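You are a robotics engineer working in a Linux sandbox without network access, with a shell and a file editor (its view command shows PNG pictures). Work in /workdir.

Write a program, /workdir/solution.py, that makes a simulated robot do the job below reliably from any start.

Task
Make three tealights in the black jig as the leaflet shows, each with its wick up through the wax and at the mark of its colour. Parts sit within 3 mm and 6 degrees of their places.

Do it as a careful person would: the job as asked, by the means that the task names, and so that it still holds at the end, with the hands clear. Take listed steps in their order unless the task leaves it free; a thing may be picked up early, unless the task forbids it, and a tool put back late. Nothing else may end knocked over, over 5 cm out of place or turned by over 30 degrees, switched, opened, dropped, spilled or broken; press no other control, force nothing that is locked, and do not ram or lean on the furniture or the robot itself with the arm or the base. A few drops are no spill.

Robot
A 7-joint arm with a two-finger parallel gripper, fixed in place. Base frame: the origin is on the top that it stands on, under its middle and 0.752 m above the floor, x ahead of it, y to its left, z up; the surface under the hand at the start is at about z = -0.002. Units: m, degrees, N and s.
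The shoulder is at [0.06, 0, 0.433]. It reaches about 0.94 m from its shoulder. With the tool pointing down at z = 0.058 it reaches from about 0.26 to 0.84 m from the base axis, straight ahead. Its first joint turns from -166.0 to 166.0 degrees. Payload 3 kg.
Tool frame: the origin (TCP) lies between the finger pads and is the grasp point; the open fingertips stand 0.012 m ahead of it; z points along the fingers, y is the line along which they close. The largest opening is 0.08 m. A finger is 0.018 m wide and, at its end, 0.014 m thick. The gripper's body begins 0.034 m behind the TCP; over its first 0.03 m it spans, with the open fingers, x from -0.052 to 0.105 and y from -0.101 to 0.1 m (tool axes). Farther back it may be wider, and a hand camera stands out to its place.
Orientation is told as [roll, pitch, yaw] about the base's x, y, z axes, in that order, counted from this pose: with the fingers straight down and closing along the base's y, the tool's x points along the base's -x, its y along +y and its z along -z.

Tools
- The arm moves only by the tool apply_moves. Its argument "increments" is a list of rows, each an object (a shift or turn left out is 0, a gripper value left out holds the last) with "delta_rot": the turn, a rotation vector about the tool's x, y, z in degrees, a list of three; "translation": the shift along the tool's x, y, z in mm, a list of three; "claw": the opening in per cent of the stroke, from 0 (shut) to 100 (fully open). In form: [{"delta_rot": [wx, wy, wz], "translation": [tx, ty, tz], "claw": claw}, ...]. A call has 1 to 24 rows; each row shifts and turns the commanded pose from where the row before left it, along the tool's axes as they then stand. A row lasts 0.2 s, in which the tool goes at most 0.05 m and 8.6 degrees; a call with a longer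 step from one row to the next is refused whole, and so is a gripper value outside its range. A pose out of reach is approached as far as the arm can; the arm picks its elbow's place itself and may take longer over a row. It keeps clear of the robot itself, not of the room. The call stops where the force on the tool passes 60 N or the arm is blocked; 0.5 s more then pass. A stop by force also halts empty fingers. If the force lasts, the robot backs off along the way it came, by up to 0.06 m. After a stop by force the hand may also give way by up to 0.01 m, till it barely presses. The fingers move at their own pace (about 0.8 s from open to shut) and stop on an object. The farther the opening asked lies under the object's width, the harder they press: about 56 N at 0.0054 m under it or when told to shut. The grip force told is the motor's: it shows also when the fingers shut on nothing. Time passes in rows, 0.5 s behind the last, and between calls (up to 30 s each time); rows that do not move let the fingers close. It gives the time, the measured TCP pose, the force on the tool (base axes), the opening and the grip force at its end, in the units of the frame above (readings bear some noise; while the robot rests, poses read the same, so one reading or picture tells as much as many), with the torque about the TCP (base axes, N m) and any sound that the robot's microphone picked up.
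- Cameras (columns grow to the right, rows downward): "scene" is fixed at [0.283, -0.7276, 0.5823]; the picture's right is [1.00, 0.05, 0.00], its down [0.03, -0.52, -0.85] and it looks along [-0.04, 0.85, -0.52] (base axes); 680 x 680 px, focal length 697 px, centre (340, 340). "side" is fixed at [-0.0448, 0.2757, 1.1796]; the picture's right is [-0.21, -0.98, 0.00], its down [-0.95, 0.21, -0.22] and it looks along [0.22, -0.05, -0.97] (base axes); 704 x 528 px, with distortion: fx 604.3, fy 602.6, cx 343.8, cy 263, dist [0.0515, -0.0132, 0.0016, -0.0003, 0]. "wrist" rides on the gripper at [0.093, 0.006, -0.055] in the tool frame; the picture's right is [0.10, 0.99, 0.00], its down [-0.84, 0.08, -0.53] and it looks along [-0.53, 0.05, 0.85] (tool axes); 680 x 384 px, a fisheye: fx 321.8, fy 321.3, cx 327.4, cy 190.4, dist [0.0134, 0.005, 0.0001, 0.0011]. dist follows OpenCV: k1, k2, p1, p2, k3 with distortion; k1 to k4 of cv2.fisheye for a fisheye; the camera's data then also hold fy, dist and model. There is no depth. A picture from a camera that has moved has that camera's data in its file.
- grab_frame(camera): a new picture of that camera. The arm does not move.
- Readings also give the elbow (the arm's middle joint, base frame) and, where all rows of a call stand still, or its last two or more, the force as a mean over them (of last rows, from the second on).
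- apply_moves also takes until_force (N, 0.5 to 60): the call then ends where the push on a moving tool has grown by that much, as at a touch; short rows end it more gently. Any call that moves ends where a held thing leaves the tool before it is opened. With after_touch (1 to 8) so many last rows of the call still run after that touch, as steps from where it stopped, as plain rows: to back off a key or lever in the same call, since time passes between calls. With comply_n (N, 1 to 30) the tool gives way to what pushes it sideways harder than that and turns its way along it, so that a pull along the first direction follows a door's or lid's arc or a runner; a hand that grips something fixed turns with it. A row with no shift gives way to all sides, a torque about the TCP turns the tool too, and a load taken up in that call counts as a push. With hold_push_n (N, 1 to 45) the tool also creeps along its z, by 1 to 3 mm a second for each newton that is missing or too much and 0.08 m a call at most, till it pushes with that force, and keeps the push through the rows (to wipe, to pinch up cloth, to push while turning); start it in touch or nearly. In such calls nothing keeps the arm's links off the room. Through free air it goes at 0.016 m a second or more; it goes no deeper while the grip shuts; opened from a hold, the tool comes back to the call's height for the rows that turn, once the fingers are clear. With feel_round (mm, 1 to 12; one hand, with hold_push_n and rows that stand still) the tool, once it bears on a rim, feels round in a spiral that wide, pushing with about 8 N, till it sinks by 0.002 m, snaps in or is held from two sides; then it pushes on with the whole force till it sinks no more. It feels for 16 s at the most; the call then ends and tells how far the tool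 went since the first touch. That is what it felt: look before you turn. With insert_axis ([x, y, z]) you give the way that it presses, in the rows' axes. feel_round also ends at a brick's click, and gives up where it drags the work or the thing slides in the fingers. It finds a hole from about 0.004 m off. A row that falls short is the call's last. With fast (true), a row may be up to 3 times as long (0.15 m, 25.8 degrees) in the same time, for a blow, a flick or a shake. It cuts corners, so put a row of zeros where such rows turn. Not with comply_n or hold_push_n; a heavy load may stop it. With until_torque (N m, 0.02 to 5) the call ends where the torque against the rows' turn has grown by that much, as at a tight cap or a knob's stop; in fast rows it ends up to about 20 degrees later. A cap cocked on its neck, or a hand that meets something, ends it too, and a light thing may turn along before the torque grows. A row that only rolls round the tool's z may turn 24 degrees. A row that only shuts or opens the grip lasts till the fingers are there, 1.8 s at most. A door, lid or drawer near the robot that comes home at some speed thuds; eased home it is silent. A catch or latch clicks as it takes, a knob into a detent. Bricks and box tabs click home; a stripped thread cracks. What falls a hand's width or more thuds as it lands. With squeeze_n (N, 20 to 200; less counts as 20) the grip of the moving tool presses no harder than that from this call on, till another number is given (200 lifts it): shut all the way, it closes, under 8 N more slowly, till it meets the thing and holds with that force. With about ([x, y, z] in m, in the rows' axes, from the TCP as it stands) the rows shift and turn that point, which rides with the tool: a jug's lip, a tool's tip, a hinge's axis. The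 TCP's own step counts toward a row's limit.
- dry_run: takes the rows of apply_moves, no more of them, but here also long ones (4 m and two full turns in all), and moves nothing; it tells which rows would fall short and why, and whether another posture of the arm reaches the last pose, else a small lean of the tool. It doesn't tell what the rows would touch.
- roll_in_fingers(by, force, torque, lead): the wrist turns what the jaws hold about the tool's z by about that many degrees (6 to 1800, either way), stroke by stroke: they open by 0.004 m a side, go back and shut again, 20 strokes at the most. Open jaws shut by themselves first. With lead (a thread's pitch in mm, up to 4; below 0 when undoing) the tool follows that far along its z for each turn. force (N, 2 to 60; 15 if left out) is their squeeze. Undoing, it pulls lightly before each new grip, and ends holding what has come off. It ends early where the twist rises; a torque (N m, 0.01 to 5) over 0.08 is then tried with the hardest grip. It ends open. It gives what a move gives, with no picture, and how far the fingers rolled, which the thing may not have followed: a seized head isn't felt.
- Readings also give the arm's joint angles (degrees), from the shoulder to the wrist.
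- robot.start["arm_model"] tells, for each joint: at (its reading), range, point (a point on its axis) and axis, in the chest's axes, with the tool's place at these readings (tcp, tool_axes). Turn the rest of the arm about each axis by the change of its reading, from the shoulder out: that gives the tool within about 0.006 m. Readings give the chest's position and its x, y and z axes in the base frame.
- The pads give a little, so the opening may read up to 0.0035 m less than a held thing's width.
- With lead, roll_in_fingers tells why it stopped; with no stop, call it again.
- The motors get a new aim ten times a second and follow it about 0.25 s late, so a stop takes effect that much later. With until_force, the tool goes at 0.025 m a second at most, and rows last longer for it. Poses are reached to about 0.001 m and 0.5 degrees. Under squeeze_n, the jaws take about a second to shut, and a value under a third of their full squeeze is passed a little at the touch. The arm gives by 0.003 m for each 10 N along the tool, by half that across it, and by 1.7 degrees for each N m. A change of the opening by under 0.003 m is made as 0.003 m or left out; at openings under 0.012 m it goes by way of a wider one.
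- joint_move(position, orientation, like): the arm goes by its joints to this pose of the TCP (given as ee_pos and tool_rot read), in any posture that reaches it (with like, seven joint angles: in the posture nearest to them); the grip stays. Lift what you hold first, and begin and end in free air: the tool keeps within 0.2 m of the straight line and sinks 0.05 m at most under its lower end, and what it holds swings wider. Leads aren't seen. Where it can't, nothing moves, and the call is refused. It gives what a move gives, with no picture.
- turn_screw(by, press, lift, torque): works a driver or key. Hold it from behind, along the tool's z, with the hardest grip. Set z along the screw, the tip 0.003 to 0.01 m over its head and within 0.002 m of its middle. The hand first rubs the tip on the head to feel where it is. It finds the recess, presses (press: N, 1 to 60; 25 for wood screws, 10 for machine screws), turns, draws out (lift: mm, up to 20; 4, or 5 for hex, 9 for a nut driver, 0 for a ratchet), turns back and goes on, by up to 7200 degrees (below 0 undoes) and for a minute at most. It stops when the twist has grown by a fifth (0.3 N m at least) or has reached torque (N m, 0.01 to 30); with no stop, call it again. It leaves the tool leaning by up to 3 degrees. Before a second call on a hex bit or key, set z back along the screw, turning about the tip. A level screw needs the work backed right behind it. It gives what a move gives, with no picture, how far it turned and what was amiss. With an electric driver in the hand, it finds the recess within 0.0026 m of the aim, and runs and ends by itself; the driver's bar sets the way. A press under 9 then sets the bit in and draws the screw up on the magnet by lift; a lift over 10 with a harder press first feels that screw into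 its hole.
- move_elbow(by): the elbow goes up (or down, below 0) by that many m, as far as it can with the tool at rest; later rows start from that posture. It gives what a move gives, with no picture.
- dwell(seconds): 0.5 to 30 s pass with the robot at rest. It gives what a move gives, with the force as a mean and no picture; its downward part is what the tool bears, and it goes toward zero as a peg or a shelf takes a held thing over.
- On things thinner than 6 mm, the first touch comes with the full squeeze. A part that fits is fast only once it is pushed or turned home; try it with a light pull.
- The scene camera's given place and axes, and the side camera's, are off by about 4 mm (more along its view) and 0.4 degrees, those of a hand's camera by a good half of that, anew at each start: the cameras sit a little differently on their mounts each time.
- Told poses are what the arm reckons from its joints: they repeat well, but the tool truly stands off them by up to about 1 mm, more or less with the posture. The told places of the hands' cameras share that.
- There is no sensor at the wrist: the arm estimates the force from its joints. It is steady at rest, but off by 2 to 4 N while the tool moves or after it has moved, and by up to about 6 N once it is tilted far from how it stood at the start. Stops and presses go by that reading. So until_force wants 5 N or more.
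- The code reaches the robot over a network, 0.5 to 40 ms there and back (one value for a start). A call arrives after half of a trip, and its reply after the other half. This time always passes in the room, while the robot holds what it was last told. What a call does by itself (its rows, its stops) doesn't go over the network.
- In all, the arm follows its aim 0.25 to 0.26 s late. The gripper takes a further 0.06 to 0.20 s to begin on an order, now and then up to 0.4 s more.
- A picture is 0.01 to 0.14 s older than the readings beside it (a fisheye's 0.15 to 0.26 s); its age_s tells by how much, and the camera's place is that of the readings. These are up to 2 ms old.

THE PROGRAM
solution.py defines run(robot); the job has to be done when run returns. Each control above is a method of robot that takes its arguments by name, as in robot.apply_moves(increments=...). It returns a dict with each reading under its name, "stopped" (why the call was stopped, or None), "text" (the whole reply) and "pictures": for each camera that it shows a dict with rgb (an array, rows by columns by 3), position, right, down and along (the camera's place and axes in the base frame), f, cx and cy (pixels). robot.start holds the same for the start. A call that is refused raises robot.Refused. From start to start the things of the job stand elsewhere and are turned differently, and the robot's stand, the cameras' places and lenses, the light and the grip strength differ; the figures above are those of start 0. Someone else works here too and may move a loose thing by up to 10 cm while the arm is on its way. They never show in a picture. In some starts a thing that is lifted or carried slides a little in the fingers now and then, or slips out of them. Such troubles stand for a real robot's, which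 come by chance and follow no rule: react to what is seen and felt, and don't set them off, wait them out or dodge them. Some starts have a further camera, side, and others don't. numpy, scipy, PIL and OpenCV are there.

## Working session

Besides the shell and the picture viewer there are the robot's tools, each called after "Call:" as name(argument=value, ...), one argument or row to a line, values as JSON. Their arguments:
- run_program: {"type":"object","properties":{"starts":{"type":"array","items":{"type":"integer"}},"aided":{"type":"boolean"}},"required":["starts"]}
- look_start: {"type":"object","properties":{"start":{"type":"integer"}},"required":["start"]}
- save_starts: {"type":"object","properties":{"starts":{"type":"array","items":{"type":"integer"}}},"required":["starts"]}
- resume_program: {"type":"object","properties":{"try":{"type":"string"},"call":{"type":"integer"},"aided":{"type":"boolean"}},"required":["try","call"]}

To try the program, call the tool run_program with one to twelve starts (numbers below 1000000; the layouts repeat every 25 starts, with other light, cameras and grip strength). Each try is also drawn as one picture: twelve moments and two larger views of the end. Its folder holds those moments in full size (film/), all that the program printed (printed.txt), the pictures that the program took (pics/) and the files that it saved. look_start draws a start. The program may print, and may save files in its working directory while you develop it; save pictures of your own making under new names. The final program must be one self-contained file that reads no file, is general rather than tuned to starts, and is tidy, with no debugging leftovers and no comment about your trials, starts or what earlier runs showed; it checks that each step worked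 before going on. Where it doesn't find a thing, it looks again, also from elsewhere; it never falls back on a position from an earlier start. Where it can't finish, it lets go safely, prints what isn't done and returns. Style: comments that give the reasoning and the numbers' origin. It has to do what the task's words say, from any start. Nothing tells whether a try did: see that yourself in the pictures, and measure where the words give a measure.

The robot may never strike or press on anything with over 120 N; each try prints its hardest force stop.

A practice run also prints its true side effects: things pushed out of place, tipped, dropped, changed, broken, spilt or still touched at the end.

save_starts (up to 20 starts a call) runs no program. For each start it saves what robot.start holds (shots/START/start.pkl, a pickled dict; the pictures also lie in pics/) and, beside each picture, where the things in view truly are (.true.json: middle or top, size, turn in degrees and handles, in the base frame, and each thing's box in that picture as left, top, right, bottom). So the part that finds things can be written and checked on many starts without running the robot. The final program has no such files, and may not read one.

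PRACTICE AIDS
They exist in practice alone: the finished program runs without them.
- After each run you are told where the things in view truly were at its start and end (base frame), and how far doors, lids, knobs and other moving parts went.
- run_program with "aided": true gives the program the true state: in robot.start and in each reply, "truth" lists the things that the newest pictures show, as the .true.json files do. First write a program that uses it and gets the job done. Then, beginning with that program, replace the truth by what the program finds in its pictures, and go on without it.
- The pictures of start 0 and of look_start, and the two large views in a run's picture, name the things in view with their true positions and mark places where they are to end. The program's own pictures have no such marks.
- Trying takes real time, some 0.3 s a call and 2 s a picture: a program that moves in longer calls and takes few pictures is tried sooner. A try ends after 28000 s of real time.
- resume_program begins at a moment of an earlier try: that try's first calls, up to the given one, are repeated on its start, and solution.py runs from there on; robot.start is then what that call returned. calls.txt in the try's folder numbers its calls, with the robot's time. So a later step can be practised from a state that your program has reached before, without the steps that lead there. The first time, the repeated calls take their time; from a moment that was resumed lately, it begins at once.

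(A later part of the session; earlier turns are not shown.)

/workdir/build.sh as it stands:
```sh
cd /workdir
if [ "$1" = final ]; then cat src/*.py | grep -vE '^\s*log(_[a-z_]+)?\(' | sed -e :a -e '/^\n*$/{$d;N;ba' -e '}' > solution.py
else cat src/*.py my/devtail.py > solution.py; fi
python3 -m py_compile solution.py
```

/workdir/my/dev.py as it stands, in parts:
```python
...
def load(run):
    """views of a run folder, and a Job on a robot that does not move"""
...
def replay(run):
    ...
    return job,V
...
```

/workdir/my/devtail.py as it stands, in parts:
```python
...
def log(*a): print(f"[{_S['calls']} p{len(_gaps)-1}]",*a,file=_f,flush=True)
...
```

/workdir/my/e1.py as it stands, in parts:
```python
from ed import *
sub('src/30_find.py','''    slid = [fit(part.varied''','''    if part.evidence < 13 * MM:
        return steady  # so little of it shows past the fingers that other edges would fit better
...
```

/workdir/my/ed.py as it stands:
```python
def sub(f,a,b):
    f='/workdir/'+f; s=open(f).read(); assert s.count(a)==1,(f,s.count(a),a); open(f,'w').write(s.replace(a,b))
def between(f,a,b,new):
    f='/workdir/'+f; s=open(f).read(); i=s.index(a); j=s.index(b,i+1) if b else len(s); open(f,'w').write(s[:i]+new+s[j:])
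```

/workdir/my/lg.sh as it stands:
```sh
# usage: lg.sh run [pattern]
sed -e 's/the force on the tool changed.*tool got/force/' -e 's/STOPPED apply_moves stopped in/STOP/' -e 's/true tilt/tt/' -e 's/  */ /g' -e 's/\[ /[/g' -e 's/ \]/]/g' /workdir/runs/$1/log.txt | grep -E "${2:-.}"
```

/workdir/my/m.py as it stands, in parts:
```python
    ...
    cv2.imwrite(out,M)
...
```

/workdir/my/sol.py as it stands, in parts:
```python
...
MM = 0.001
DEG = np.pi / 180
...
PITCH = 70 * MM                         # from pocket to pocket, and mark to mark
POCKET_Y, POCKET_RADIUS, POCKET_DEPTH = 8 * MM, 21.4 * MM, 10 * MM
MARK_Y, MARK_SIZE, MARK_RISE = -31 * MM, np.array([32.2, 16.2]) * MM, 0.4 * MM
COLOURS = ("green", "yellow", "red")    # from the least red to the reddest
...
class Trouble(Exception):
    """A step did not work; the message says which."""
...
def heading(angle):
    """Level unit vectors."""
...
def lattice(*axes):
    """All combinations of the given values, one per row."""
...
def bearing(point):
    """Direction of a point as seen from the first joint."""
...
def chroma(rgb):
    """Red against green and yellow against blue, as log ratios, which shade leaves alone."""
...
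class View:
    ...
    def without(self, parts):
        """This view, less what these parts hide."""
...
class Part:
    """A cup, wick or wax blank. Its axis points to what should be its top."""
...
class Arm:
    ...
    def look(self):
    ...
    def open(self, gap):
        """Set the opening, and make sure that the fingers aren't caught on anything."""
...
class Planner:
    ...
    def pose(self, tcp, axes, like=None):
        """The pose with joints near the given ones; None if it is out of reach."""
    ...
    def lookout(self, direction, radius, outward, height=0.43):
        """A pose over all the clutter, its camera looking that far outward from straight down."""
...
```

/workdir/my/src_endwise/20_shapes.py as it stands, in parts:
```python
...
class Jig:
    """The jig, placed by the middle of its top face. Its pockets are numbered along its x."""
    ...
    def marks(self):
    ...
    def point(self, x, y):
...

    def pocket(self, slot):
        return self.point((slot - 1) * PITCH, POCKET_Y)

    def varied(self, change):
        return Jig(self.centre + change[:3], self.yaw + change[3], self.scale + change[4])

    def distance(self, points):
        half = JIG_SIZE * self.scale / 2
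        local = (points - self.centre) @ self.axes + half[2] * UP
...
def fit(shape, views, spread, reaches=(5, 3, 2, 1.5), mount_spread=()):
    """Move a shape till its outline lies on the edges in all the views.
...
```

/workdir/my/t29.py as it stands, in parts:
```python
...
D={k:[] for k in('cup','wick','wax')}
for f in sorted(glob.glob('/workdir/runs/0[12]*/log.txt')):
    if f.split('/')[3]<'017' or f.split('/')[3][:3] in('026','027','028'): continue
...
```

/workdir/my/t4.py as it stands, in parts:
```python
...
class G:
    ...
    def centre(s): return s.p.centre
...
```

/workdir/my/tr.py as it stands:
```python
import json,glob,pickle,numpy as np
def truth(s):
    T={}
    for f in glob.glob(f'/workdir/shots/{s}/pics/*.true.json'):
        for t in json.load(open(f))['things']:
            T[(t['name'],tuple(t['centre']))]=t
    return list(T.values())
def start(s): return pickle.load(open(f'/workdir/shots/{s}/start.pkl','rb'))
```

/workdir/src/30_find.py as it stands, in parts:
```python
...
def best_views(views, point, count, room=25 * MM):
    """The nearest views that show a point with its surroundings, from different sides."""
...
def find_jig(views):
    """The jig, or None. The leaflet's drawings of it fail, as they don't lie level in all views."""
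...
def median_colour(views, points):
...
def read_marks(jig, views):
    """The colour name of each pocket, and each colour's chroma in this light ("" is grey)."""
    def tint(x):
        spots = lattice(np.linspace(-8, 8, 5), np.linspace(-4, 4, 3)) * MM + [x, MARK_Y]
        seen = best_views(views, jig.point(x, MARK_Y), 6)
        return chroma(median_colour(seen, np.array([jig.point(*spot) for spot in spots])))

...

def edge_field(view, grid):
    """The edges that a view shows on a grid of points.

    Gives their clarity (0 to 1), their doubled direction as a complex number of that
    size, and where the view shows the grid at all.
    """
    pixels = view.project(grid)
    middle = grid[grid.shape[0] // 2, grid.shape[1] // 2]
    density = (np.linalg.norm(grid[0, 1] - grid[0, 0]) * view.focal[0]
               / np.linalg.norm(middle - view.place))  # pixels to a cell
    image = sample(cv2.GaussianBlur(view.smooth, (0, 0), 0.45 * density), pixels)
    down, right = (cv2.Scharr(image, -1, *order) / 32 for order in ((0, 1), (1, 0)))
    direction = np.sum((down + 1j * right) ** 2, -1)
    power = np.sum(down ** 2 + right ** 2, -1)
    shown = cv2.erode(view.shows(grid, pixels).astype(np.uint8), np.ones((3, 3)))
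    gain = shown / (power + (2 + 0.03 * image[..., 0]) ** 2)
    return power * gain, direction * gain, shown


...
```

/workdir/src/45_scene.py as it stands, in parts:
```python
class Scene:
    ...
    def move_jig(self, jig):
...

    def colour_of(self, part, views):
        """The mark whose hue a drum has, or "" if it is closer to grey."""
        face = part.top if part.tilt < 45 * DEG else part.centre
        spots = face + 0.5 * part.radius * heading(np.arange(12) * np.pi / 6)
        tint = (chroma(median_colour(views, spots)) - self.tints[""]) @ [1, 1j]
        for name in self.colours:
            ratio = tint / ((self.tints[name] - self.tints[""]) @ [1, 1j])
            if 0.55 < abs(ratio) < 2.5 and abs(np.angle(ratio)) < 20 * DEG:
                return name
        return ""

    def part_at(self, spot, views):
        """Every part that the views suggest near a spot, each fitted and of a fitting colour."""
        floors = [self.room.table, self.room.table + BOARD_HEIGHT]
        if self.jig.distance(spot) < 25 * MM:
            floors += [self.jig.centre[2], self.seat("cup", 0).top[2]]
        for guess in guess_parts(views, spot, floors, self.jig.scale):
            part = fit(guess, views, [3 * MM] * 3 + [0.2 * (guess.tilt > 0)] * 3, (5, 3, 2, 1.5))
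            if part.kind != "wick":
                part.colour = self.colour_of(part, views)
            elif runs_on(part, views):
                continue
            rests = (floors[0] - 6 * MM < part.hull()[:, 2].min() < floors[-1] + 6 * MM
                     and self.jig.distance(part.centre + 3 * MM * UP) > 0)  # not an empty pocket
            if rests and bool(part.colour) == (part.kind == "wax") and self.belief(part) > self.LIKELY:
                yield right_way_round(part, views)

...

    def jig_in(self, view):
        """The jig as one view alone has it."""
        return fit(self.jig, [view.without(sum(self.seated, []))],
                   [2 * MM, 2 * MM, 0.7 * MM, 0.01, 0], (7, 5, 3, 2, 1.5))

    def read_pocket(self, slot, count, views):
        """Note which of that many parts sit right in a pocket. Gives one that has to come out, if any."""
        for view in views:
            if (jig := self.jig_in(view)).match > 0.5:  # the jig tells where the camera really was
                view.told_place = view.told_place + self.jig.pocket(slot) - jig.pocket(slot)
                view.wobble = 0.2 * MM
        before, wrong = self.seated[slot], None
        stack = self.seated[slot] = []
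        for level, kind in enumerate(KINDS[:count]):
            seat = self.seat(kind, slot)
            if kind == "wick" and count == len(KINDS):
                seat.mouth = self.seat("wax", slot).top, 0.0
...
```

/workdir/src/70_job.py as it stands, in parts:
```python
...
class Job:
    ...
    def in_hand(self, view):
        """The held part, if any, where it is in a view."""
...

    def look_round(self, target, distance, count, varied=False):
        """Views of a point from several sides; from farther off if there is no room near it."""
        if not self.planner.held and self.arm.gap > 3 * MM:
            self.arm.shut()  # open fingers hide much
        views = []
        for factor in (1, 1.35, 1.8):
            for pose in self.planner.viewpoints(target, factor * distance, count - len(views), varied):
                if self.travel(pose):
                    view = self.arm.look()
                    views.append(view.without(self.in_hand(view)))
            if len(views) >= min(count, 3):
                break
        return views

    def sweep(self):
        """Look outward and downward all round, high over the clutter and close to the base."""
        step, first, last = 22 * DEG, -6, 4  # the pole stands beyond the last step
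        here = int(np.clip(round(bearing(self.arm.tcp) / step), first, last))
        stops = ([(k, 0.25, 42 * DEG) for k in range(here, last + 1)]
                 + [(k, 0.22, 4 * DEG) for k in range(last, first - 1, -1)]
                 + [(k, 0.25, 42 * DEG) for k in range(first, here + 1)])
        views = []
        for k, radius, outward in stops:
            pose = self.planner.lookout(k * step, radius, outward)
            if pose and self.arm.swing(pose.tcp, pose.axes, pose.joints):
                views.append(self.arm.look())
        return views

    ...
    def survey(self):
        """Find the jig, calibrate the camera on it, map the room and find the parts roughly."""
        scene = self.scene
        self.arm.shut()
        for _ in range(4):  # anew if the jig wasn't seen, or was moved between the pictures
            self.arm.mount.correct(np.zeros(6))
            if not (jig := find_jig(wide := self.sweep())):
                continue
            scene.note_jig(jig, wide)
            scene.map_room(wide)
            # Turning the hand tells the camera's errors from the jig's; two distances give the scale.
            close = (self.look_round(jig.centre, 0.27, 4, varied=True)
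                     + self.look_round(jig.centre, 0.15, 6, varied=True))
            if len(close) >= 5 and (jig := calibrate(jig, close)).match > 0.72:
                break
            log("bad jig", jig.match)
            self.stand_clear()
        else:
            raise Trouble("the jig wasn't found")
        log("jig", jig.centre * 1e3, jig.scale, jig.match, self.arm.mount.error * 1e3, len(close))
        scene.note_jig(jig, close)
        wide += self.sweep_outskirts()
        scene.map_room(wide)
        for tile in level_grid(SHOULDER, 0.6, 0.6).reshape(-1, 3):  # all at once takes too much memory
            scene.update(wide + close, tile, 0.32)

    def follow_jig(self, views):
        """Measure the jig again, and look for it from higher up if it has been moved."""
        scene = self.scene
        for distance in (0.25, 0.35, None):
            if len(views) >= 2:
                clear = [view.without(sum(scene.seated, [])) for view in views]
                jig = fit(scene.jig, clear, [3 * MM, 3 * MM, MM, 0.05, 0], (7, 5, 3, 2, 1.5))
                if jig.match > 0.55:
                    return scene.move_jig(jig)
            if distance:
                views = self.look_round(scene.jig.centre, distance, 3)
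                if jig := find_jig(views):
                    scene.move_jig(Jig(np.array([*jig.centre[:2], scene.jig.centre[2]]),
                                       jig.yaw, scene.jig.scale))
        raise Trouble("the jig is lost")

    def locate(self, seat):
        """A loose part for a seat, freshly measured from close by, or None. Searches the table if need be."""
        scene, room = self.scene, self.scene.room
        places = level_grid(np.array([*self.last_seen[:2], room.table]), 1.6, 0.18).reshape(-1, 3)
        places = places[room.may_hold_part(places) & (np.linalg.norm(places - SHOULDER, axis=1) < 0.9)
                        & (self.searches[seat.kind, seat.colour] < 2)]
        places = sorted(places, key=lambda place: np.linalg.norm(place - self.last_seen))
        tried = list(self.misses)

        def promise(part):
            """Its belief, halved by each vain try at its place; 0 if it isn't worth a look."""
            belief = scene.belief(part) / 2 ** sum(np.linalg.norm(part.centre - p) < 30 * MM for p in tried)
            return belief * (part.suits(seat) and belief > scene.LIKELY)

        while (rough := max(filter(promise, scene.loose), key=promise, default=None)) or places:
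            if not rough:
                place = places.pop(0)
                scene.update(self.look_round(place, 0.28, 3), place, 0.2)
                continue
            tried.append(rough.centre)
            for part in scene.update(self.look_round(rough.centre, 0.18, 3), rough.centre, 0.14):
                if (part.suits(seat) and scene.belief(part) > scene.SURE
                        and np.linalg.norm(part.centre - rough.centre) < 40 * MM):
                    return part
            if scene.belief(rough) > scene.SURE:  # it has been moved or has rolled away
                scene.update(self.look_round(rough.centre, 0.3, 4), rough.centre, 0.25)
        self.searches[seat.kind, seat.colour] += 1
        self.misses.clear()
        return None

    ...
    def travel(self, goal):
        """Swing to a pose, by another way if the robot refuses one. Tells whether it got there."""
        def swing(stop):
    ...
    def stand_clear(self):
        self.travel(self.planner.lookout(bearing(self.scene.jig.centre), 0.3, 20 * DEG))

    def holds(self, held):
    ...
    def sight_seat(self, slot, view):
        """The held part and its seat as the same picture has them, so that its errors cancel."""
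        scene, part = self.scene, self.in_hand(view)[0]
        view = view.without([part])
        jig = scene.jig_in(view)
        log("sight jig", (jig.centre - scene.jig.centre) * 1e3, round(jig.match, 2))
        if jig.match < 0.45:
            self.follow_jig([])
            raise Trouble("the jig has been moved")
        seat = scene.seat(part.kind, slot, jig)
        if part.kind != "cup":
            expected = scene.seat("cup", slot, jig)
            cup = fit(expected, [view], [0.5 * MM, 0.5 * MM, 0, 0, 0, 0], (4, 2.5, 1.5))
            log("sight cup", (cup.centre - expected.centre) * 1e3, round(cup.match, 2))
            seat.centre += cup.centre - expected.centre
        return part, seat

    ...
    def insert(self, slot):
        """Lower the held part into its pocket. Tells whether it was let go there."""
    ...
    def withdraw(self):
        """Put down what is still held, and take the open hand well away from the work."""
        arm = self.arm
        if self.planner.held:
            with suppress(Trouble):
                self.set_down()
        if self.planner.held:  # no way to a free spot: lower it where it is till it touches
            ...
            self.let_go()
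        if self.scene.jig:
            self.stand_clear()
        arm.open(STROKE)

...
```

```bash
cd /workdir && cp -r src src_bak_ctx && python3 - <<'E'
import sys; sys.path.insert(0,'my')
from ed import *
sub('src/20_shapes.py','''    def pocket(self, slot):
        return self.point((slot - 1) * PITCH, POCKET_Y)
''','''    def pocket(self, slot):
        return self.point((slot - 1) * PITCH, POCKET_Y)

    def patch(self, slot):
        """Points well inside a pocket's mark; a half number gives the black between two marks."""
        spots = lattice(np.linspace(-8, 8, 5), np.linspace(-4, 4, 3)) * MM + [(slot - 1) * PITCH, MARK_Y]
        return np.array([self.point(*spot) for spot in spots])
''')
between('src/30_find.py','    def tint(x):','def edge_field','''    def tint(slot):
        spots = jig.patch(slot)
        return chroma(median_colour(best_views(views, spots.mean(0), 6), spots))

    tints = [tint(slot) for slot in range(3)]
    redness = np.argsort(np.argsort([t[0] for t in tints]))
    names = [COLOURS[rank] for rank in redness]
    return names, {**dict(zip(names, tints)), "": (tint(0.5) + tint(1.5)) / 2}


''')
between('src/45_scene.py','    def colour_of(','    def part_at(','''    def colour_at(self, spots, views):
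        """The mark whose hue some points have, or "" if they are closer to grey."""
        tint = (chroma(median_colour(views, spots)) - self.tints[""]) @ [1, 1j]
        for name in self.colours:
            ratio = tint / ((self.tints[name] - self.tints[""]) @ [1, 1j])
            if 0.55 < abs(ratio) < 2.5 and abs(np.angle(ratio)) < 20 * DEG:
                return name
        return ""

    def colour_of(self, drum, views):
        face = drum.top if drum.tilt < 45 * DEG else drum.centre
        return self.colour_at(face + 0.5 * drum.radius * heading(np.arange(12) * np.pi / 6), views)

''')
between('src/45_scene.py','    def jig_in(','    def read_pocket(','''    def jig_in(self, *views):
        """The jig as these views alone have it, or None if it isn't about where it was."""
        views = [view.without(sum(self.seated, [])) for view in views]
        spread = [2 * MM, 2 * MM, 0.7 * MM, 0.01, 0] if len(views) == 1 else [3 * MM, 3 * MM, MM, 0.05, 0]
        jig = fit(self.jig, views, spread, (7, 5, 3, 2, 1.5))
        # Moved along by one pocket, much of its outline still fits, but the marks' colours don't.
        same = all(self.colour_at(jig.patch(slot), views) in (name, "") for slot, name in enumerate(self.colours))
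        log("jig_in", len(views), (jig.centre - self.jig.centre) * 1e3, round(jig.match, 2), same)
        return jig if same and jig.match > 0.55 else None

''')
sub('src/45_scene.py','if (jig := self.jig_in(view)).match > 0.5:  # the jig tells','if jig := self.jig_in(view):  # the jig tells')
between('src/70_job.py','    def follow_jig(','    def locate(','''    def follow_jig(self, views):
        """Measure the jig again, and look for it from ever higher up if it has been moved."""
        scene = self.scene
        searches = [lambda: self.look_round(scene.jig.centre, 0.28, 4), self.sweep, self.sweep]
        while len(views) < 2 or not (jig := scene.jig_in(*views)):
            if not searches:
                raise Trouble("the jig is lost")
            if rough := find_jig(searches.pop(0)()):
                scene.move_jig(Jig(np.array([*rough.centre[:2], scene.jig.centre[2]]), rough.yaw, scene.jig.scale))
                views = self.look_round(rough.centre, 0.2, 3)
        scene.move_jig(jig)

''')
sub('src/70_job.py','''        jig = scene.jig_in(view)
        log("sight jig", (jig.centre - scene.jig.centre) * 1e3, round(jig.match, 2))
        if jig.match < 0.45:
''','''        if not (jig := scene.jig_in(view)):
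''')
E
for s in 1 8 13 14 16 20; do echo == $s; sh my/lg.sh 031_start$s 'SHIFT|TROUBLE' | cut -c1-100 | head -24; done
```

```text
== 1
[95 p43] SHIFT pick [-31.6 24.6 0.] 4.215158406531944
[105 p47] TROUBLE the jig has been moved
[155 p64] SHIFT check [-53.4 45.3 0.] -4.397739844388602
[169 p70] TROUBLE the pocket wasn't in view
[190 p78] SHIFT pick [-15. 0.6 0.] -16.979159451871034
[200 p82] TROUBLE the jig has been moved
[274 p107] SHIFT pick [60.1 -36. 0.] -0.4415573745808999
[299 p116] TROUBLE the pocket wasn't in view
[330 p127] SHIFT check [16.3 68.1 0.] 3.918730812165466
[350 p136] TROUBLE the pocket wasn't in view
[559 p214] TROUBLE no wick was found that can be gripped
[586 p222] SHIFT pick [-14.1 -5.2 0.] -6.859484020485776
[595 p226] TROUBLE the jig has been moved
[647 p243] SHIFT check [99.4 10.7 0.] 1.5098295730049525
[667 p252] TROUBLE the jig is lost
[687 p261] TROUBLE the jig is lost
[707 p270] TROUBLE the jig is lost
[727 p279] TROUBLE the pocket wasn't in view
[751 p287] SHIFT pick [63.8 -28.9 0.] 3.554368723333567
[763 p291] TROUBLE the jig has been moved
== 8
[97 p44] SHIFT pick [2.2 14.8 0.] -7.746346436557433
[106 p48] TROUBLE the jig has been moved
[158 p65] SHIFT check [-8.1 -12.6 0.] -4.2147368103031075
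[171 p71] TROUBLE the pocket wasn't in view
[193 p79] SHIFT pick [-93.1 -36.6 0.] 11.762416251543128
[203 p83] TROUBLE the jig has been moved
[283 p108] SHIFT pick [2.2 -39.9 0.] 9.23549580396344
[292 p112] TROUBLE the jig has been moved
[342 p129] SHIFT check [68.3 73. 0.] -8.676628464930227
[363 p138] TROUBLE the pocket wasn't in view
[388 p146] SHIFT pick [45.5 53.2 0.] -4.561961880554854
[405 p153] TROUBLE the jig has been moved
[457 p170] SHIFT check [55.8 83. 0.] 6.8582270959300695
[477 p179] TROUBLE the jig is lost
[506 p190] SHIFT pick [-38. -12.5 0.] 5.125468672102563
[514 p194] TROUBLE the jig has been moved
== 13
[101 p44] SHIFT pick [13.3 7. 0.] 5.164252334720891
[113 p48] TROUBLE the jig has been moved
[167 p65] SHIFT check [1. 15. 0.] 0.5490428226942273
[182 p71] TROUBLE the pocket wasn't in view
[201 p78] TROUBLE the cup has been moved
[217 p83] SHIFT pick [-35.2 18.9 0.] 9.391825764990234
[227 p87] TROUBLE the jig has been moved
[302 p112] SHIFT pick [-6.8 39.4 0.] -8.115166110443946
[314 p116] TROUBLE the jig has been moved
[369 p133] SHIFT check [60. -36. 0.] 10.526790431274867
[383 p139] TROUBLE the pocket wasn't in view
[493 p171] SHIFT pick [-35.8 -17.9 0.] 10.947137935251094
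[501 p175] TROUBLE the jig has been moved
[555 p192] SHIFT check [45.7 89. 0.] -5.548431768383084
[569 p198] TROUBLE the pocket wasn't in view
[600 p206] SHIFT pick [-84. 54.3 0.] 3.519386536672904
[611 p210] TROUBLE the jig has been moved
[1089 p357] TROUBLE no wick was found that can be gripped
[1294 p421] TROUBLE no wick was found that can be gripped
[1302 p424] TROUBLE no wick was found that can be gripped
[1310 p427] TROUBLE no wick was found that can be gripped
[1317 p430] TROUBLE no wick was found that can be gripped
== 14
[108 p45] SHIFT pick [54.1 44.4 0.] 2.7117253482737
[117 p49] TROUBLE the jig has been moved
[169 p66] SHIFT check [-26.6 64.7 0.] 4.829885270533817
[182 p72] TROUBLE the pocket wasn't in view
[207 p80] SHIFT pick [-2.4 39.9 0.] 17.99999581741518
[219 p84] TROUBLE the jig has been moved
[293 p109] SHIFT pick [53.7 -84.4 0.] -3.000634163836381
[305 p113] TROUBLE the jig has been moved
[361 p130] SHIFT check [-99. -14.2 0.] 2.232569059577101
[369 p133] TROUBLE the pocket wasn't in view
[392 p141] SHIFT pick [39.2 58. 0.] 7.47924528450317
[401 p145] TROUBLE the jig has been moved
[457 p162] SHIFT check [52.6 -46.2 0.] -5.010321819910195
[470 p168] TROUBLE the pocket wasn't in view
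[493 p176] SHIFT pick [14.5 3.7 0.] 4.425106522063081
[503 p180] TROUBLE the jig has been moved
== 16
[92 p40] SHIFT pick [-13.2 -7.1 0.] -1.2490573981766024
[103 p44] TROUBLE the jig has been moved
[156 p61] SHIFT check [-24.8 -31.4 0.] 7.490528139754635
[172 p67] TROUBLE the pocket wasn't in view
[202 p75] SHIFT pick [25.6 30.7 0.] 2.123628424470253
[210 p79] TROUBLE the jig has been moved
[341 p117] TROUBLE the pocket wasn't in view
[403 p139] SHIFT pick [-13.2 -7.2 0.] 0.9552358157232503
[411 p143] TROUBLE the jig has been moved
[466 p160] SHIFT check [-37.8 -13. 0.] 4.4337776875399735
[482 p166] TROUBLE the pocket wasn't in view
[496 p171] SHIFT pick [-98.4 17.9 0.] 1.070749669607133
[510 p177] TROUBLE the pocket wasn't in view
[582 p196] SHIFT check [-31.2 -95. 0.] 1.113179969718561
[599 p202] TROUBLE the pocket wasn't in view
[623 p210] SHIFT pick [-65.9 23.7 0.] 6.171402287806555
[633 p214] TROUBLE the jig has been moved
== 20
[103 p44] SHIFT pick [-77.7 63. 0.] -3.7576623045698563
[118 p51] TROUBLE the jig has been moved
[177 p68] SHIFT check [-14.5 -3.9 0.] 4.111220109014255
[192 p74] TROUBLE the pocket wasn't in view
[215 p82] SHIFT pick [-74.4 -66.9 0.] -2.971238214296886
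[227 p86] TROUBLE the jig has been moved
[355 p126] TROUBLE the cup has been moved
[370 p131] SHIFT pick [-15. -0.6 0.] 5.955476817329996
[380 p135] TROUBLE the jig has been moved
[434 p152] SHIFT check [-14.4 4.1 0.] -10.564736965624379
[448 p158] TROUBLE the pocket wasn't in view
[463 p163] SHIFT pick [-95.1 31.1 0.] -2.3571556089165804
[475 p169] TROUBLE the pocket wasn't in view
[529 p187] SHIFT check [-27.5 -29. 0.] 5.292741795045746
[551 p196] TROUBLE the pocket wasn't in view
[571 p204] SHIFT pick [-46.8 -52. 0.] -0.5605069407443133
[581 p208] TROUBLE the jig has been moved
```

```bash
cd /workdir && python3 - <<'E'
import sys; sys.path.insert(0,'my')
from ed import *
sub('src/70_job.py','''        step, first, last = 22 * DEG, -6, 4''','''        self.stand_clear()
        step, first, last = 22 * DEG, -6, 4''')
sub('src/70_job.py','''            log("bad jig", jig.match)
            self.stand_clear()
''','''            log("bad jig", jig.match)
''')
sub('src/70_job.py','''        self.travel(self.planner.lookout(bearing(self.scene.jig.centre), 0.3, 20 * DEG))
''','''        """Take the hand high over the table. Before the jig is found, it hasn't been anywhere else."""
        if self.scene.jig:
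            self.travel(self.planner.lookout(bearing(self.scene.jig.centre), 0.3, 20 * DEG))
''')
sub('src/70_job.py','''        if self.scene.jig:
            self.stand_clear()
        arm.open''','''        self.stand_clear()
        arm.open''')
sub('src/70_job.py','''                if self.travel(pose):
                    view = self.arm.look()
                    views.append(view.without(self.in_hand(view)))
''','''                if self.travel(pose):
                    views.append(self.look_past_load())
''')
sub('src/70_job.py','''            if pose and self.arm.swing(pose.tcp, pose.axes, pose.joints):
                views.append(self.arm.look())''','''            if pose and self.arm.swing(pose.tcp, pose.axes, pose.joints):
                views.append(self.look_past_load())''')
sub('src/70_job.py','''    def look_round(self''','''    def look_past_load(self):
        view = self.arm.look()
        return view.without(self.in_hand(view))

    def look_round(self''')
E
sh build.sh; grep -n "^SHIFT" my/devtail.py
```

```text
111:SHIFT=1
```

Call:
run_program(
  starts=[1,13,16,20],
  aided=true,
)

```text
start 1: the program ran to its end; ended at 741 s after 604 calls; force stops 0; side effects: none; picture: runs/032_start1/film.png
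truly, at the start (base frame, m): wicking jig middle [0.43, 0.297, 0.012], turned -30.0 degrees; steel candle cup middle [0.541, 0.449, 0.023], turned -154.0 degrees; waxed wick middle [0.506, 0.487, 0.02], turned -46.0 degrees; red wax blank middle [0.774, 0.361, 0.021], turned 104.0 degrees; steel candle cup middle [0.687, 0.558, 0.023], turned 7.0 degrees; waxed wick middle [0.687, 0.383, 0.031], turned 76.0 degrees; yellow wax blank middle [0.294, 0.065, 0.021], turned -1.0 degrees; steel candle cup middle [0.349, 0.127, 0.023], turned 86.0 degrees; waxed wick middle [0.658, 0.317, 0.031], turned -24.0 degrees; green wax blank middle [0.252, -0.061, 0.021], turned -91.0 degrees; mould half middle [0.193, 0.412, 0.05], turned 105.0 degrees; cup and wick board middle [0.686, 0.458, 0.005], turned -133.0 degrees; wax blank board middle [0.326, 0.022, 0.005], turned -129.0 degrees
truly, at the end (base frame, m): wicking jig middle [0.43, 0.297, 0.012], turned -30.0 degrees; steel candle cup middle [0.434, 0.304, 0.027], turned -151.0 degrees; waxed wick middle [0.494, 0.269, 0.036], turned -45.0 degrees; red wax blank middle [0.374, 0.339, 0.027], turned -16.0 degrees; steel candle cup middle [0.374, 0.339, 0.027], turned -145.0 degrees; waxed wick middle [0.374, 0.339, 0.036], turned 47.0 degrees; yellow wax blank middle [0.433, 0.304, 0.027], turned 30.0 degrees; steel candle cup middle [0.494, 0.269, 0.027], turned 56.0 degrees; waxed wick middle [0.433, 0.304, 0.036], turned -22.0 degrees; green wax blank middle [0.494, 0.269, 0.027], turned -46.0 degrees; mould half middle [0.193, 0.412, 0.05], turned 105.0 degrees; wax blank board middle [0.326, 0.022, 0.005], turned -129.0 degrees
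Pocket 1: the jig has been moved.
Pocket 2: the pocket wasn't in view.
Pocket 3: the jig has been moved.
Pocket 2: the jig has been moved.
Pocket 3: the pocket wasn't in view.
Pocket 1: the jig has been moved.
Pocket 2: the pocket wasn't in view.
Pocket 3: the jig has been moved.
All three tealights are made.

start 13: the program ran to its end; ended at 821 s after 644 calls; force stops 0; side effects: none; picture: runs/032_start13/film.png
truly, at the start (base frame, m): wicking jig middle [0.467, 0.112, 0.005], turned 90.0 degrees; steel candle cup middle [0.632, 0.384, 0.004], turned -64.0 degrees; waxed wick middle [0.565, 0.303, 0.012], turned 178.0 degrees; red wax blank middle [0.764, 0.121, 0.013], turned -8.0 degrees; steel candle cup middle [0.257, -0.056, 0.015], turned 19.0 degrees; waxed wick middle [0.769, 0.251, 0.023], turned -59.0 degrees; yellow wax blank middle [0.353, -0.22, 0.013], turned 176.0 degrees; steel candle cup middle [0.787, 0.351, 0.015], turned 21.0 degrees; waxed wick middle [0.697, 0.174, 0.023], turned 55.0 degrees; green wax blank middle [0.352, -0.064, 0.013], turned -107.0 degrees
truly, at the end (base frame, m): wicking jig middle [0.467, 0.112, 0.005], turned 90.0 degrees; steel candle cup middle [0.458, 0.184, 0.02], turned 134.0 degrees; waxed wick middle [0.458, 0.184, 0.029], turned -31.0 degrees; red wax blank middle [0.46, 0.038, 0.021], turned -8.0 degrees; steel candle cup middle [0.459, 0.038, 0.02], turned -83.0 degrees; waxed wick middle [0.459, 0.038, 0.029], turned 16.0 degrees; yellow wax blank middle [0.459, 0.112, 0.021], turned 25.0 degrees; steel candle cup middle [0.459, 0.111, 0.02], turned -174.0 degrees; waxed wick middle [0.458, 0.111, 0.029], turned -125.0 degrees; green wax blank middle [0.458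, 0.184, 0.021], turned 60.0 degrees; mould half middle [0.65, 0.05, 0.044], turned -18.0 degrees; wax blank board middle [0.307, -0.102, -0.003], turned -133.0 degrees
Pocket 1: the jig has been moved.
Pocket 2: the pocket wasn't in view.
Pocket 3: the jig has been moved.
Pocket 2: the jig has been moved.
Pocket 3: the pocket wasn't in view.
Pocket 1: the jig has been moved.
Pocket 2: the pocket wasn't in view.
Pocket 3: the jig has been moved.
All three tealights are made.

start 16: the program ran to its end; ended at 827 s after 686 calls; force stops 0; side effects: none; picture: runs/032_start16/film.png
truly, at the start (base frame, m): wicking jig middle [0.183, -0.221, 0.008], turned 133.0 degrees; steel candle cup middle [0.352, 0.06, 0.019], turned -81.0 degrees; waxed wick middle [0.27, 0.063, 0.016], turned 82.0 degrees; red wax blank middle [-0.082, -0.312, 0.017], turned -169.0 degrees; steel candle cup middle [0.146, -0.337, 0.019], turned 102.0 degrees; waxed wick middle [0.477, 0.039, 0.026], turned -158.0 degrees; yellow wax blank middle [0.562, -0.042, 0.017], turned -77.0 degrees; steel candle cup middle [0.404, -0.049, 0.019], turned -87.0 degrees; waxed wick middle [0.428, -0.132, 0.026], turned -87.0 degrees; green wax blank middle [-0.06, -0.445, 0.017], turned -112.0 degrees; yellow t-shirt middle [0.461, -0.347, 0.042], its own corners (two of the hem, then the upper outer ends) [[0.425, -0.247, -0.002], [0.433, -0.282, -0.002], [0.366, -0.303, 0.027], [0.377, -0.295, 0.0]], the middle of its top edge [0.485, -0.405, 0.075], 12% lying open; cup and wick board middle [0.459, -0.015, 0.002], turned -139.0 degrees; tealight leaflet middle [0.136, -0.623, 0.129], turned -135.0 degrees; wax blank board middle [-0.007, -0.348, 0.002], turned -130.0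 degrees
truly, at the end (base frame, m): wicking jig middle [0.188, -0.218, 0.008], turned 133.0 degrees; steel candle cup middle [0.23, -0.273, 0.023], turned -172.0 degrees; red wax blank middle [0.229, -0.273, 0.023], turned -169.0 degrees; steel candle cup middle [0.136, -0.173, 0.023], turned 83.0 degrees; waxed wick middle [0.182, -0.224, 0.032], turned 107.0 degrees; yellow wax blank middle [0.182, -0.224, 0.023], turned -160.0 degrees; steel candle cup middle [0.182, -0.224, 0.023], turned -160.0 degrees; waxed wick middle [0.23, -0.273, 0.032], turned 137.0 degrees; green wax blank middle [0.136, -0.174, 0.023], turned 156.0 degrees; yellow t-shirt middle [0.461, -0.347, 0.042], its own corners (two of the hem, then the upper outer ends) [[0.425, -0.247, -0.002], [0.433, -0.282, -0.002], [0.366, -0.303, 0.027], [0.377, -0.295, 0.0]], the middle of its top edge [0.485, -0.405, 0.075], 12% lying open; tealight leaflet middle [0.136, -0.623, 0.129], turned -135.0 degrees; wax blank board middle [-0.007, -0.348, 0.002], turned -130.0 degrees
Pocket 1: the jig has been moved.
Pocket 2: the pocket wasn't in view.
Pocket 3: the jig has been moved.
Pocket 2: the jig has been moved.
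Pocket 3: the pocket wasn't in view.
Pocket 1: the jig has been moved.
Pocket 2: the pocket wasn't in view.
Pocket 3: the jig has been moved.
All three tealights are made.

start 20: the program ran to its end; ended at 926 s after 775 calls; force stops 0; side effects: none; picture: runs/032_start20/film.png
truly, at the start (base frame, m): wicking jig middle [0.299, 0.349, 0.002], turned 3.0 degrees; steel candle cup middle [0.215, 0.019, 0.012], turned 99.0 degrees; waxed wick middle [0.101, 0.548, 0.009], turned -40.0 degrees; red wax blank middle [0.352, 0.774, 0.011], turned 98.0 degrees; steel candle cup middle [0.34, 0.573, 0.002], turned -167.0 degrees; waxed wick middle [0.23, 0.767, 0.02], turned 125.0 degrees; yellow wax blank middle [0.171, 0.718, 0.011], turned 56.0 degrees; steel candle cup middle [0.361, 0.135, 0.012], turned -160.0 degrees; waxed wick middle [0.283, 0.706, 0.02], turned -69.0 degrees; green wax blank middle [0.211, 0.197, 0.011], turned 69.0 degrees
truly, at the end (base frame, m): wicking jig middle [0.298, 0.349, 0.002], turned 3.0 degrees; steel candle cup middle [0.363, 0.359, 0.016], turned -33.0 degrees; waxed wick middle [0.363, 0.359, 0.025], turned 127.0 degrees; red wax blank middle [0.232, 0.354, 0.017], turned -43.0 degrees; steel candle cup middle [0.233, 0.354, 0.016], turned -54.0 degrees; waxed wick middle [0.233, 0.354, 0.025], turned 20.0 degrees; yellow wax blank middle [0.298, 0.356, 0.017], turned 22.0 degrees; steel candle cup middle [0.298, 0.356, 0.016], turned -97.0 degrees; waxed wick middle [0.299, 0.357, 0.025], turned -129.0 degrees; green wax blank middle [0.363, 0.359, 0.017], turned -111.0 degrees; wax blank board middle [0.262, 0.106, -0.004], turned -88.0 degrees; tealight leaflet middle [0.531,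 0.084, 0.123], turned -88.0 degrees; yellow t-shirt middle [0.519, 0.465, 0.036], its own corners (two of the hem, then the upper outer ends) [[0.42, 0.503, -0.008], [0.452, 0.486, -0.008], [0.423, 0.422, 0.021], [0.424, 0.435, -0.006]], the middle of its top edge [0.578, 0.445, 0.069], 12% lying open
Pocket 1: the jig has been moved.
Pocket 2: the pocket wasn't in view.
Pocket 3: the jig has been moved.
Pocket 2: the jig has been moved.
Pocket 3: the pocket wasn't in view.
Pocket 1: the jig has been moved.
Pocket 2: the wax slipped out of the fingers.
Pocket 2: the pocket wasn't in view.
Pocket 2: the jig has been moved.
All three tealights are made.
```

```bash
cd /workdir && cat > my/t40.py <<'E'
import pickle,sys,numpy as np
np.set_printoptions(precision=1,suppress=True)
for run in sys.argv[1:]:
    I=pickle.load(open(f'/workdir/runs/{run}/info.pkl','rb')); last=None
    for n,T in enumerate(I['truths']):
        for t in T:
            if t['name']=='wicking jig':
                c=np.array(t['centre'])*1e3
                if last is None or np.abs(c-last).max()>0.5: print(run,n,c); last=c
E
python3 my/t40.py 032_start16 032_start20 032_start1 032_start13; for s in 1 13 16 20; do sh my/lg.sh 032_start$s 'jig_in.*False' | awk '$(NF-1)>0.5' | cut -c1-100; done
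```

```text
032_start16 0 [ 183. -221.    8.]
032_start16 97 [ 184. -221.    8.]
032_start16 226 [ 188. -218.    8.]
032_start20 0 [299. 349.   2.]
032_start20 58 [298. 349.   2.]
032_start1 0 [430. 297.  12.]
032_start13 0 [467. 112.   5.]
```

```bash
cd /workdir && sh my/lg.sh 032_start16 'p2(1[0-9]|2[0-9])\]' | grep -v '\] b' | cut -c1-170; for s in 1 13 16 20; do sh my/lg.sh 032_start$s 'jig_in' | awk '{print $(NF-1),$NF}' ; done | sort | uniq -c | awk '{printf "%s:%s(%s) ",$2,$3,$1}'
```

```text
[568 p210] jig_in 3 [-0.1 1.4 2.1] 0.1 True
[585 p217] jig_in 3 [0.4 0. -0.2] 0.91 True
[585 p217] TROUBLE the pocket wasn't in view
[592 p220] jig_in 3 [-0.3 0.3 -0.1] 0.9 True
[592 p220] jig_in 1 [0.4 -0.1 0.2] 0.86 True
[592 p220] jig_in 1 [0. 0.1 -0.6] 0.86 True
[592 p220] jig_in 1 [-0.3 -0.1 0.2] 0.93 True
[592 p220] check 1 off [0.4 -0.1 -0.2] cup [178.2 -226.4 22.4] tilt 1.4 m0.75 ev62 ERR [0.2 -0.4 -0.6] tt 0
[592 p220] check 1 off [0.3 -0.1 0.8] wick [178.4 -226.2 32.3] tilt 1.1 m0.77 ev13 ERR [0.4 -0.2 0.3] tt 0
[592 p220] check 1 off [-0.4 0.6 0.1] yellow wax [177.7 -225.6 23.8] tilt 0.1 m0.78 ev45 ERR [-0.3 0.4 0.8] tt 0
[592 p220] == advance wax 2
[604 p223] update [-59.5 -444.1 17.5] 0.14 [221, 222, 223]
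[604 p223] grip green wax [-59.4 -445.2 17.4] tilt 0.0 m0.84 ev88 ERR [0.6 -0.2 0.4] tt 0
[604 p223] grip pose [-56.5 -445.9 79.2] [-15. 37.5 0.] [-59. 42. -34. 133. -33. 26. -42.] cost 1.24
[609 p224] pre green wax [-59.7 -444.9 17.5] tilt 0.0 m0.85 ev85 ERR [0.3 0.1 0.5] tt 0
[612 p224] gap 34.2 35.08615474398218 [0.3 0.2 -0.1]
[614 p225] held moved [0.2 0. -0.6] 0.4 green wax [-59.6 -444.5 63.1] tilt 0.4 m0.91 ev69 ERR [-0.6 0.5 1.1] tt 0
[614 p225] inhand wax [-8.5 -0.4 14.9] tt 0 clock 741.5
[614 p225] SHIFT pick [68.8 13.1 0.] -7.463655622667209
[614 p225] insert pose [206. -160.3 92.7] [-90. 37.1 0.] [-75. 22. 15. 162. 24. 32. 7.] cost 1.44
[617 p226] held moved [-1.6 -0.5 -0.5] -1.6 green wax [206.2 -158.8 76.3] tilt 1.9 m0.59 ev37 ERR [0.2 -0.8 0.3] tt 8
[617 p226] inhand wax [-8.6 -0.5 14.8] tt 8 clock 745.0
[617 p226] jig_in 1 [0.3 0.4 -0.] 0.02 True
0.01:True(1) 0.02:True(4) 0.04:True(2) 0.05:True(2) 0.06:True(4) 0.07:True(4) 0.08:True(2) 0.09:True(2) 0.1:True(4) 0.11:True(2) 0.12:True(2) 0.14:True(1) 0.22:True(1) 0.38:True(1) 0.45:True(1) 0.53:True(1) 0.64:True(1) 0.72:True(1) 0.75:True(1) 0.76:True(3) 0.77:True(3) 0.78:True(2) 0.79:True(5) 0.8:True(3) 0.81:True(7) 0.82:True(12) 0.83:True(16) 0.84:True(22) 0.85:True(29) 0.86:True(34) 0.87:True(30) 0.88:True(43) 0.89:True(34) 0.9:True(51) 0.91:True(38) 0.92:True(25) 0.93:True(17) 0.94:True(3) 0.95:True(2) 
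```

```bash
cd /workdir && cat > my/t41.py <<'E'
from dev import *
bad=tot=al=0
for run in sorted(glob.glob('/workdir/runs/029_*'))+sorted(glob.glob('/workdir/runs/025_*')):
    name=os.path.basename(run)
    job,V=replay(name); sc=job.scene; J=sc.jig
    ns=[int(m) for m in re.findall(r'p(\d+)\] sight jig',open(run+'/log.txt').read())][::2]
    held={n:d for t,n,d in job.info['rec'] if t.startswith('held moved')}
    for n in ns:
        v=V[n]
        if n in held: v=v.without([Part(**held[n])])
        sc.jig=J; tot+=1
        j=sc.jig_in(v)
        if not j: bad+=1; print('false neg',name,n)
        else:
            cs=[sc.colour_at(j.patch(s),[v]) for s in range(3)]
            if sum(map(bool,cs))<2: print(name,n,cs)
        for s in (-1,1):
            sc.jig=Jig(J.point(s*PITCH,0),J.yaw,J.scale)
            if sc.jig_in(v): al+=1; print('alias',name,n,s)
print(tot,bad,al)
E
cd my && python3 t41.py
```

```text
029_start214 66 ['', '', 'green']
029_start214 98 ['', '', 'green']
029_start214 128 ['', '', 'green']
029_start214 131 ['', '', 'green']
029_start216 60 ['', '', 'green']
029_start216 90 ['', '', 'green']
029_start216 120 ['', '', 'green']
alias 029_start216 120 -1
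029_start221 66 ['', '', 'green']
025_start100 66 ['', '', 'green']
025_start100 128 ['', '', 'green']
025_start205 106 ['red', '', '']
025_start205 109 ['red', '', '']
025_start209 105 ['red', '', '']
184 0 1
```

```bash
cd /workdir && sed -i 's/^SHIFT=1/SHIFT=0/' my/devtail.py && sh build.sh
```

```text
(no output)
```

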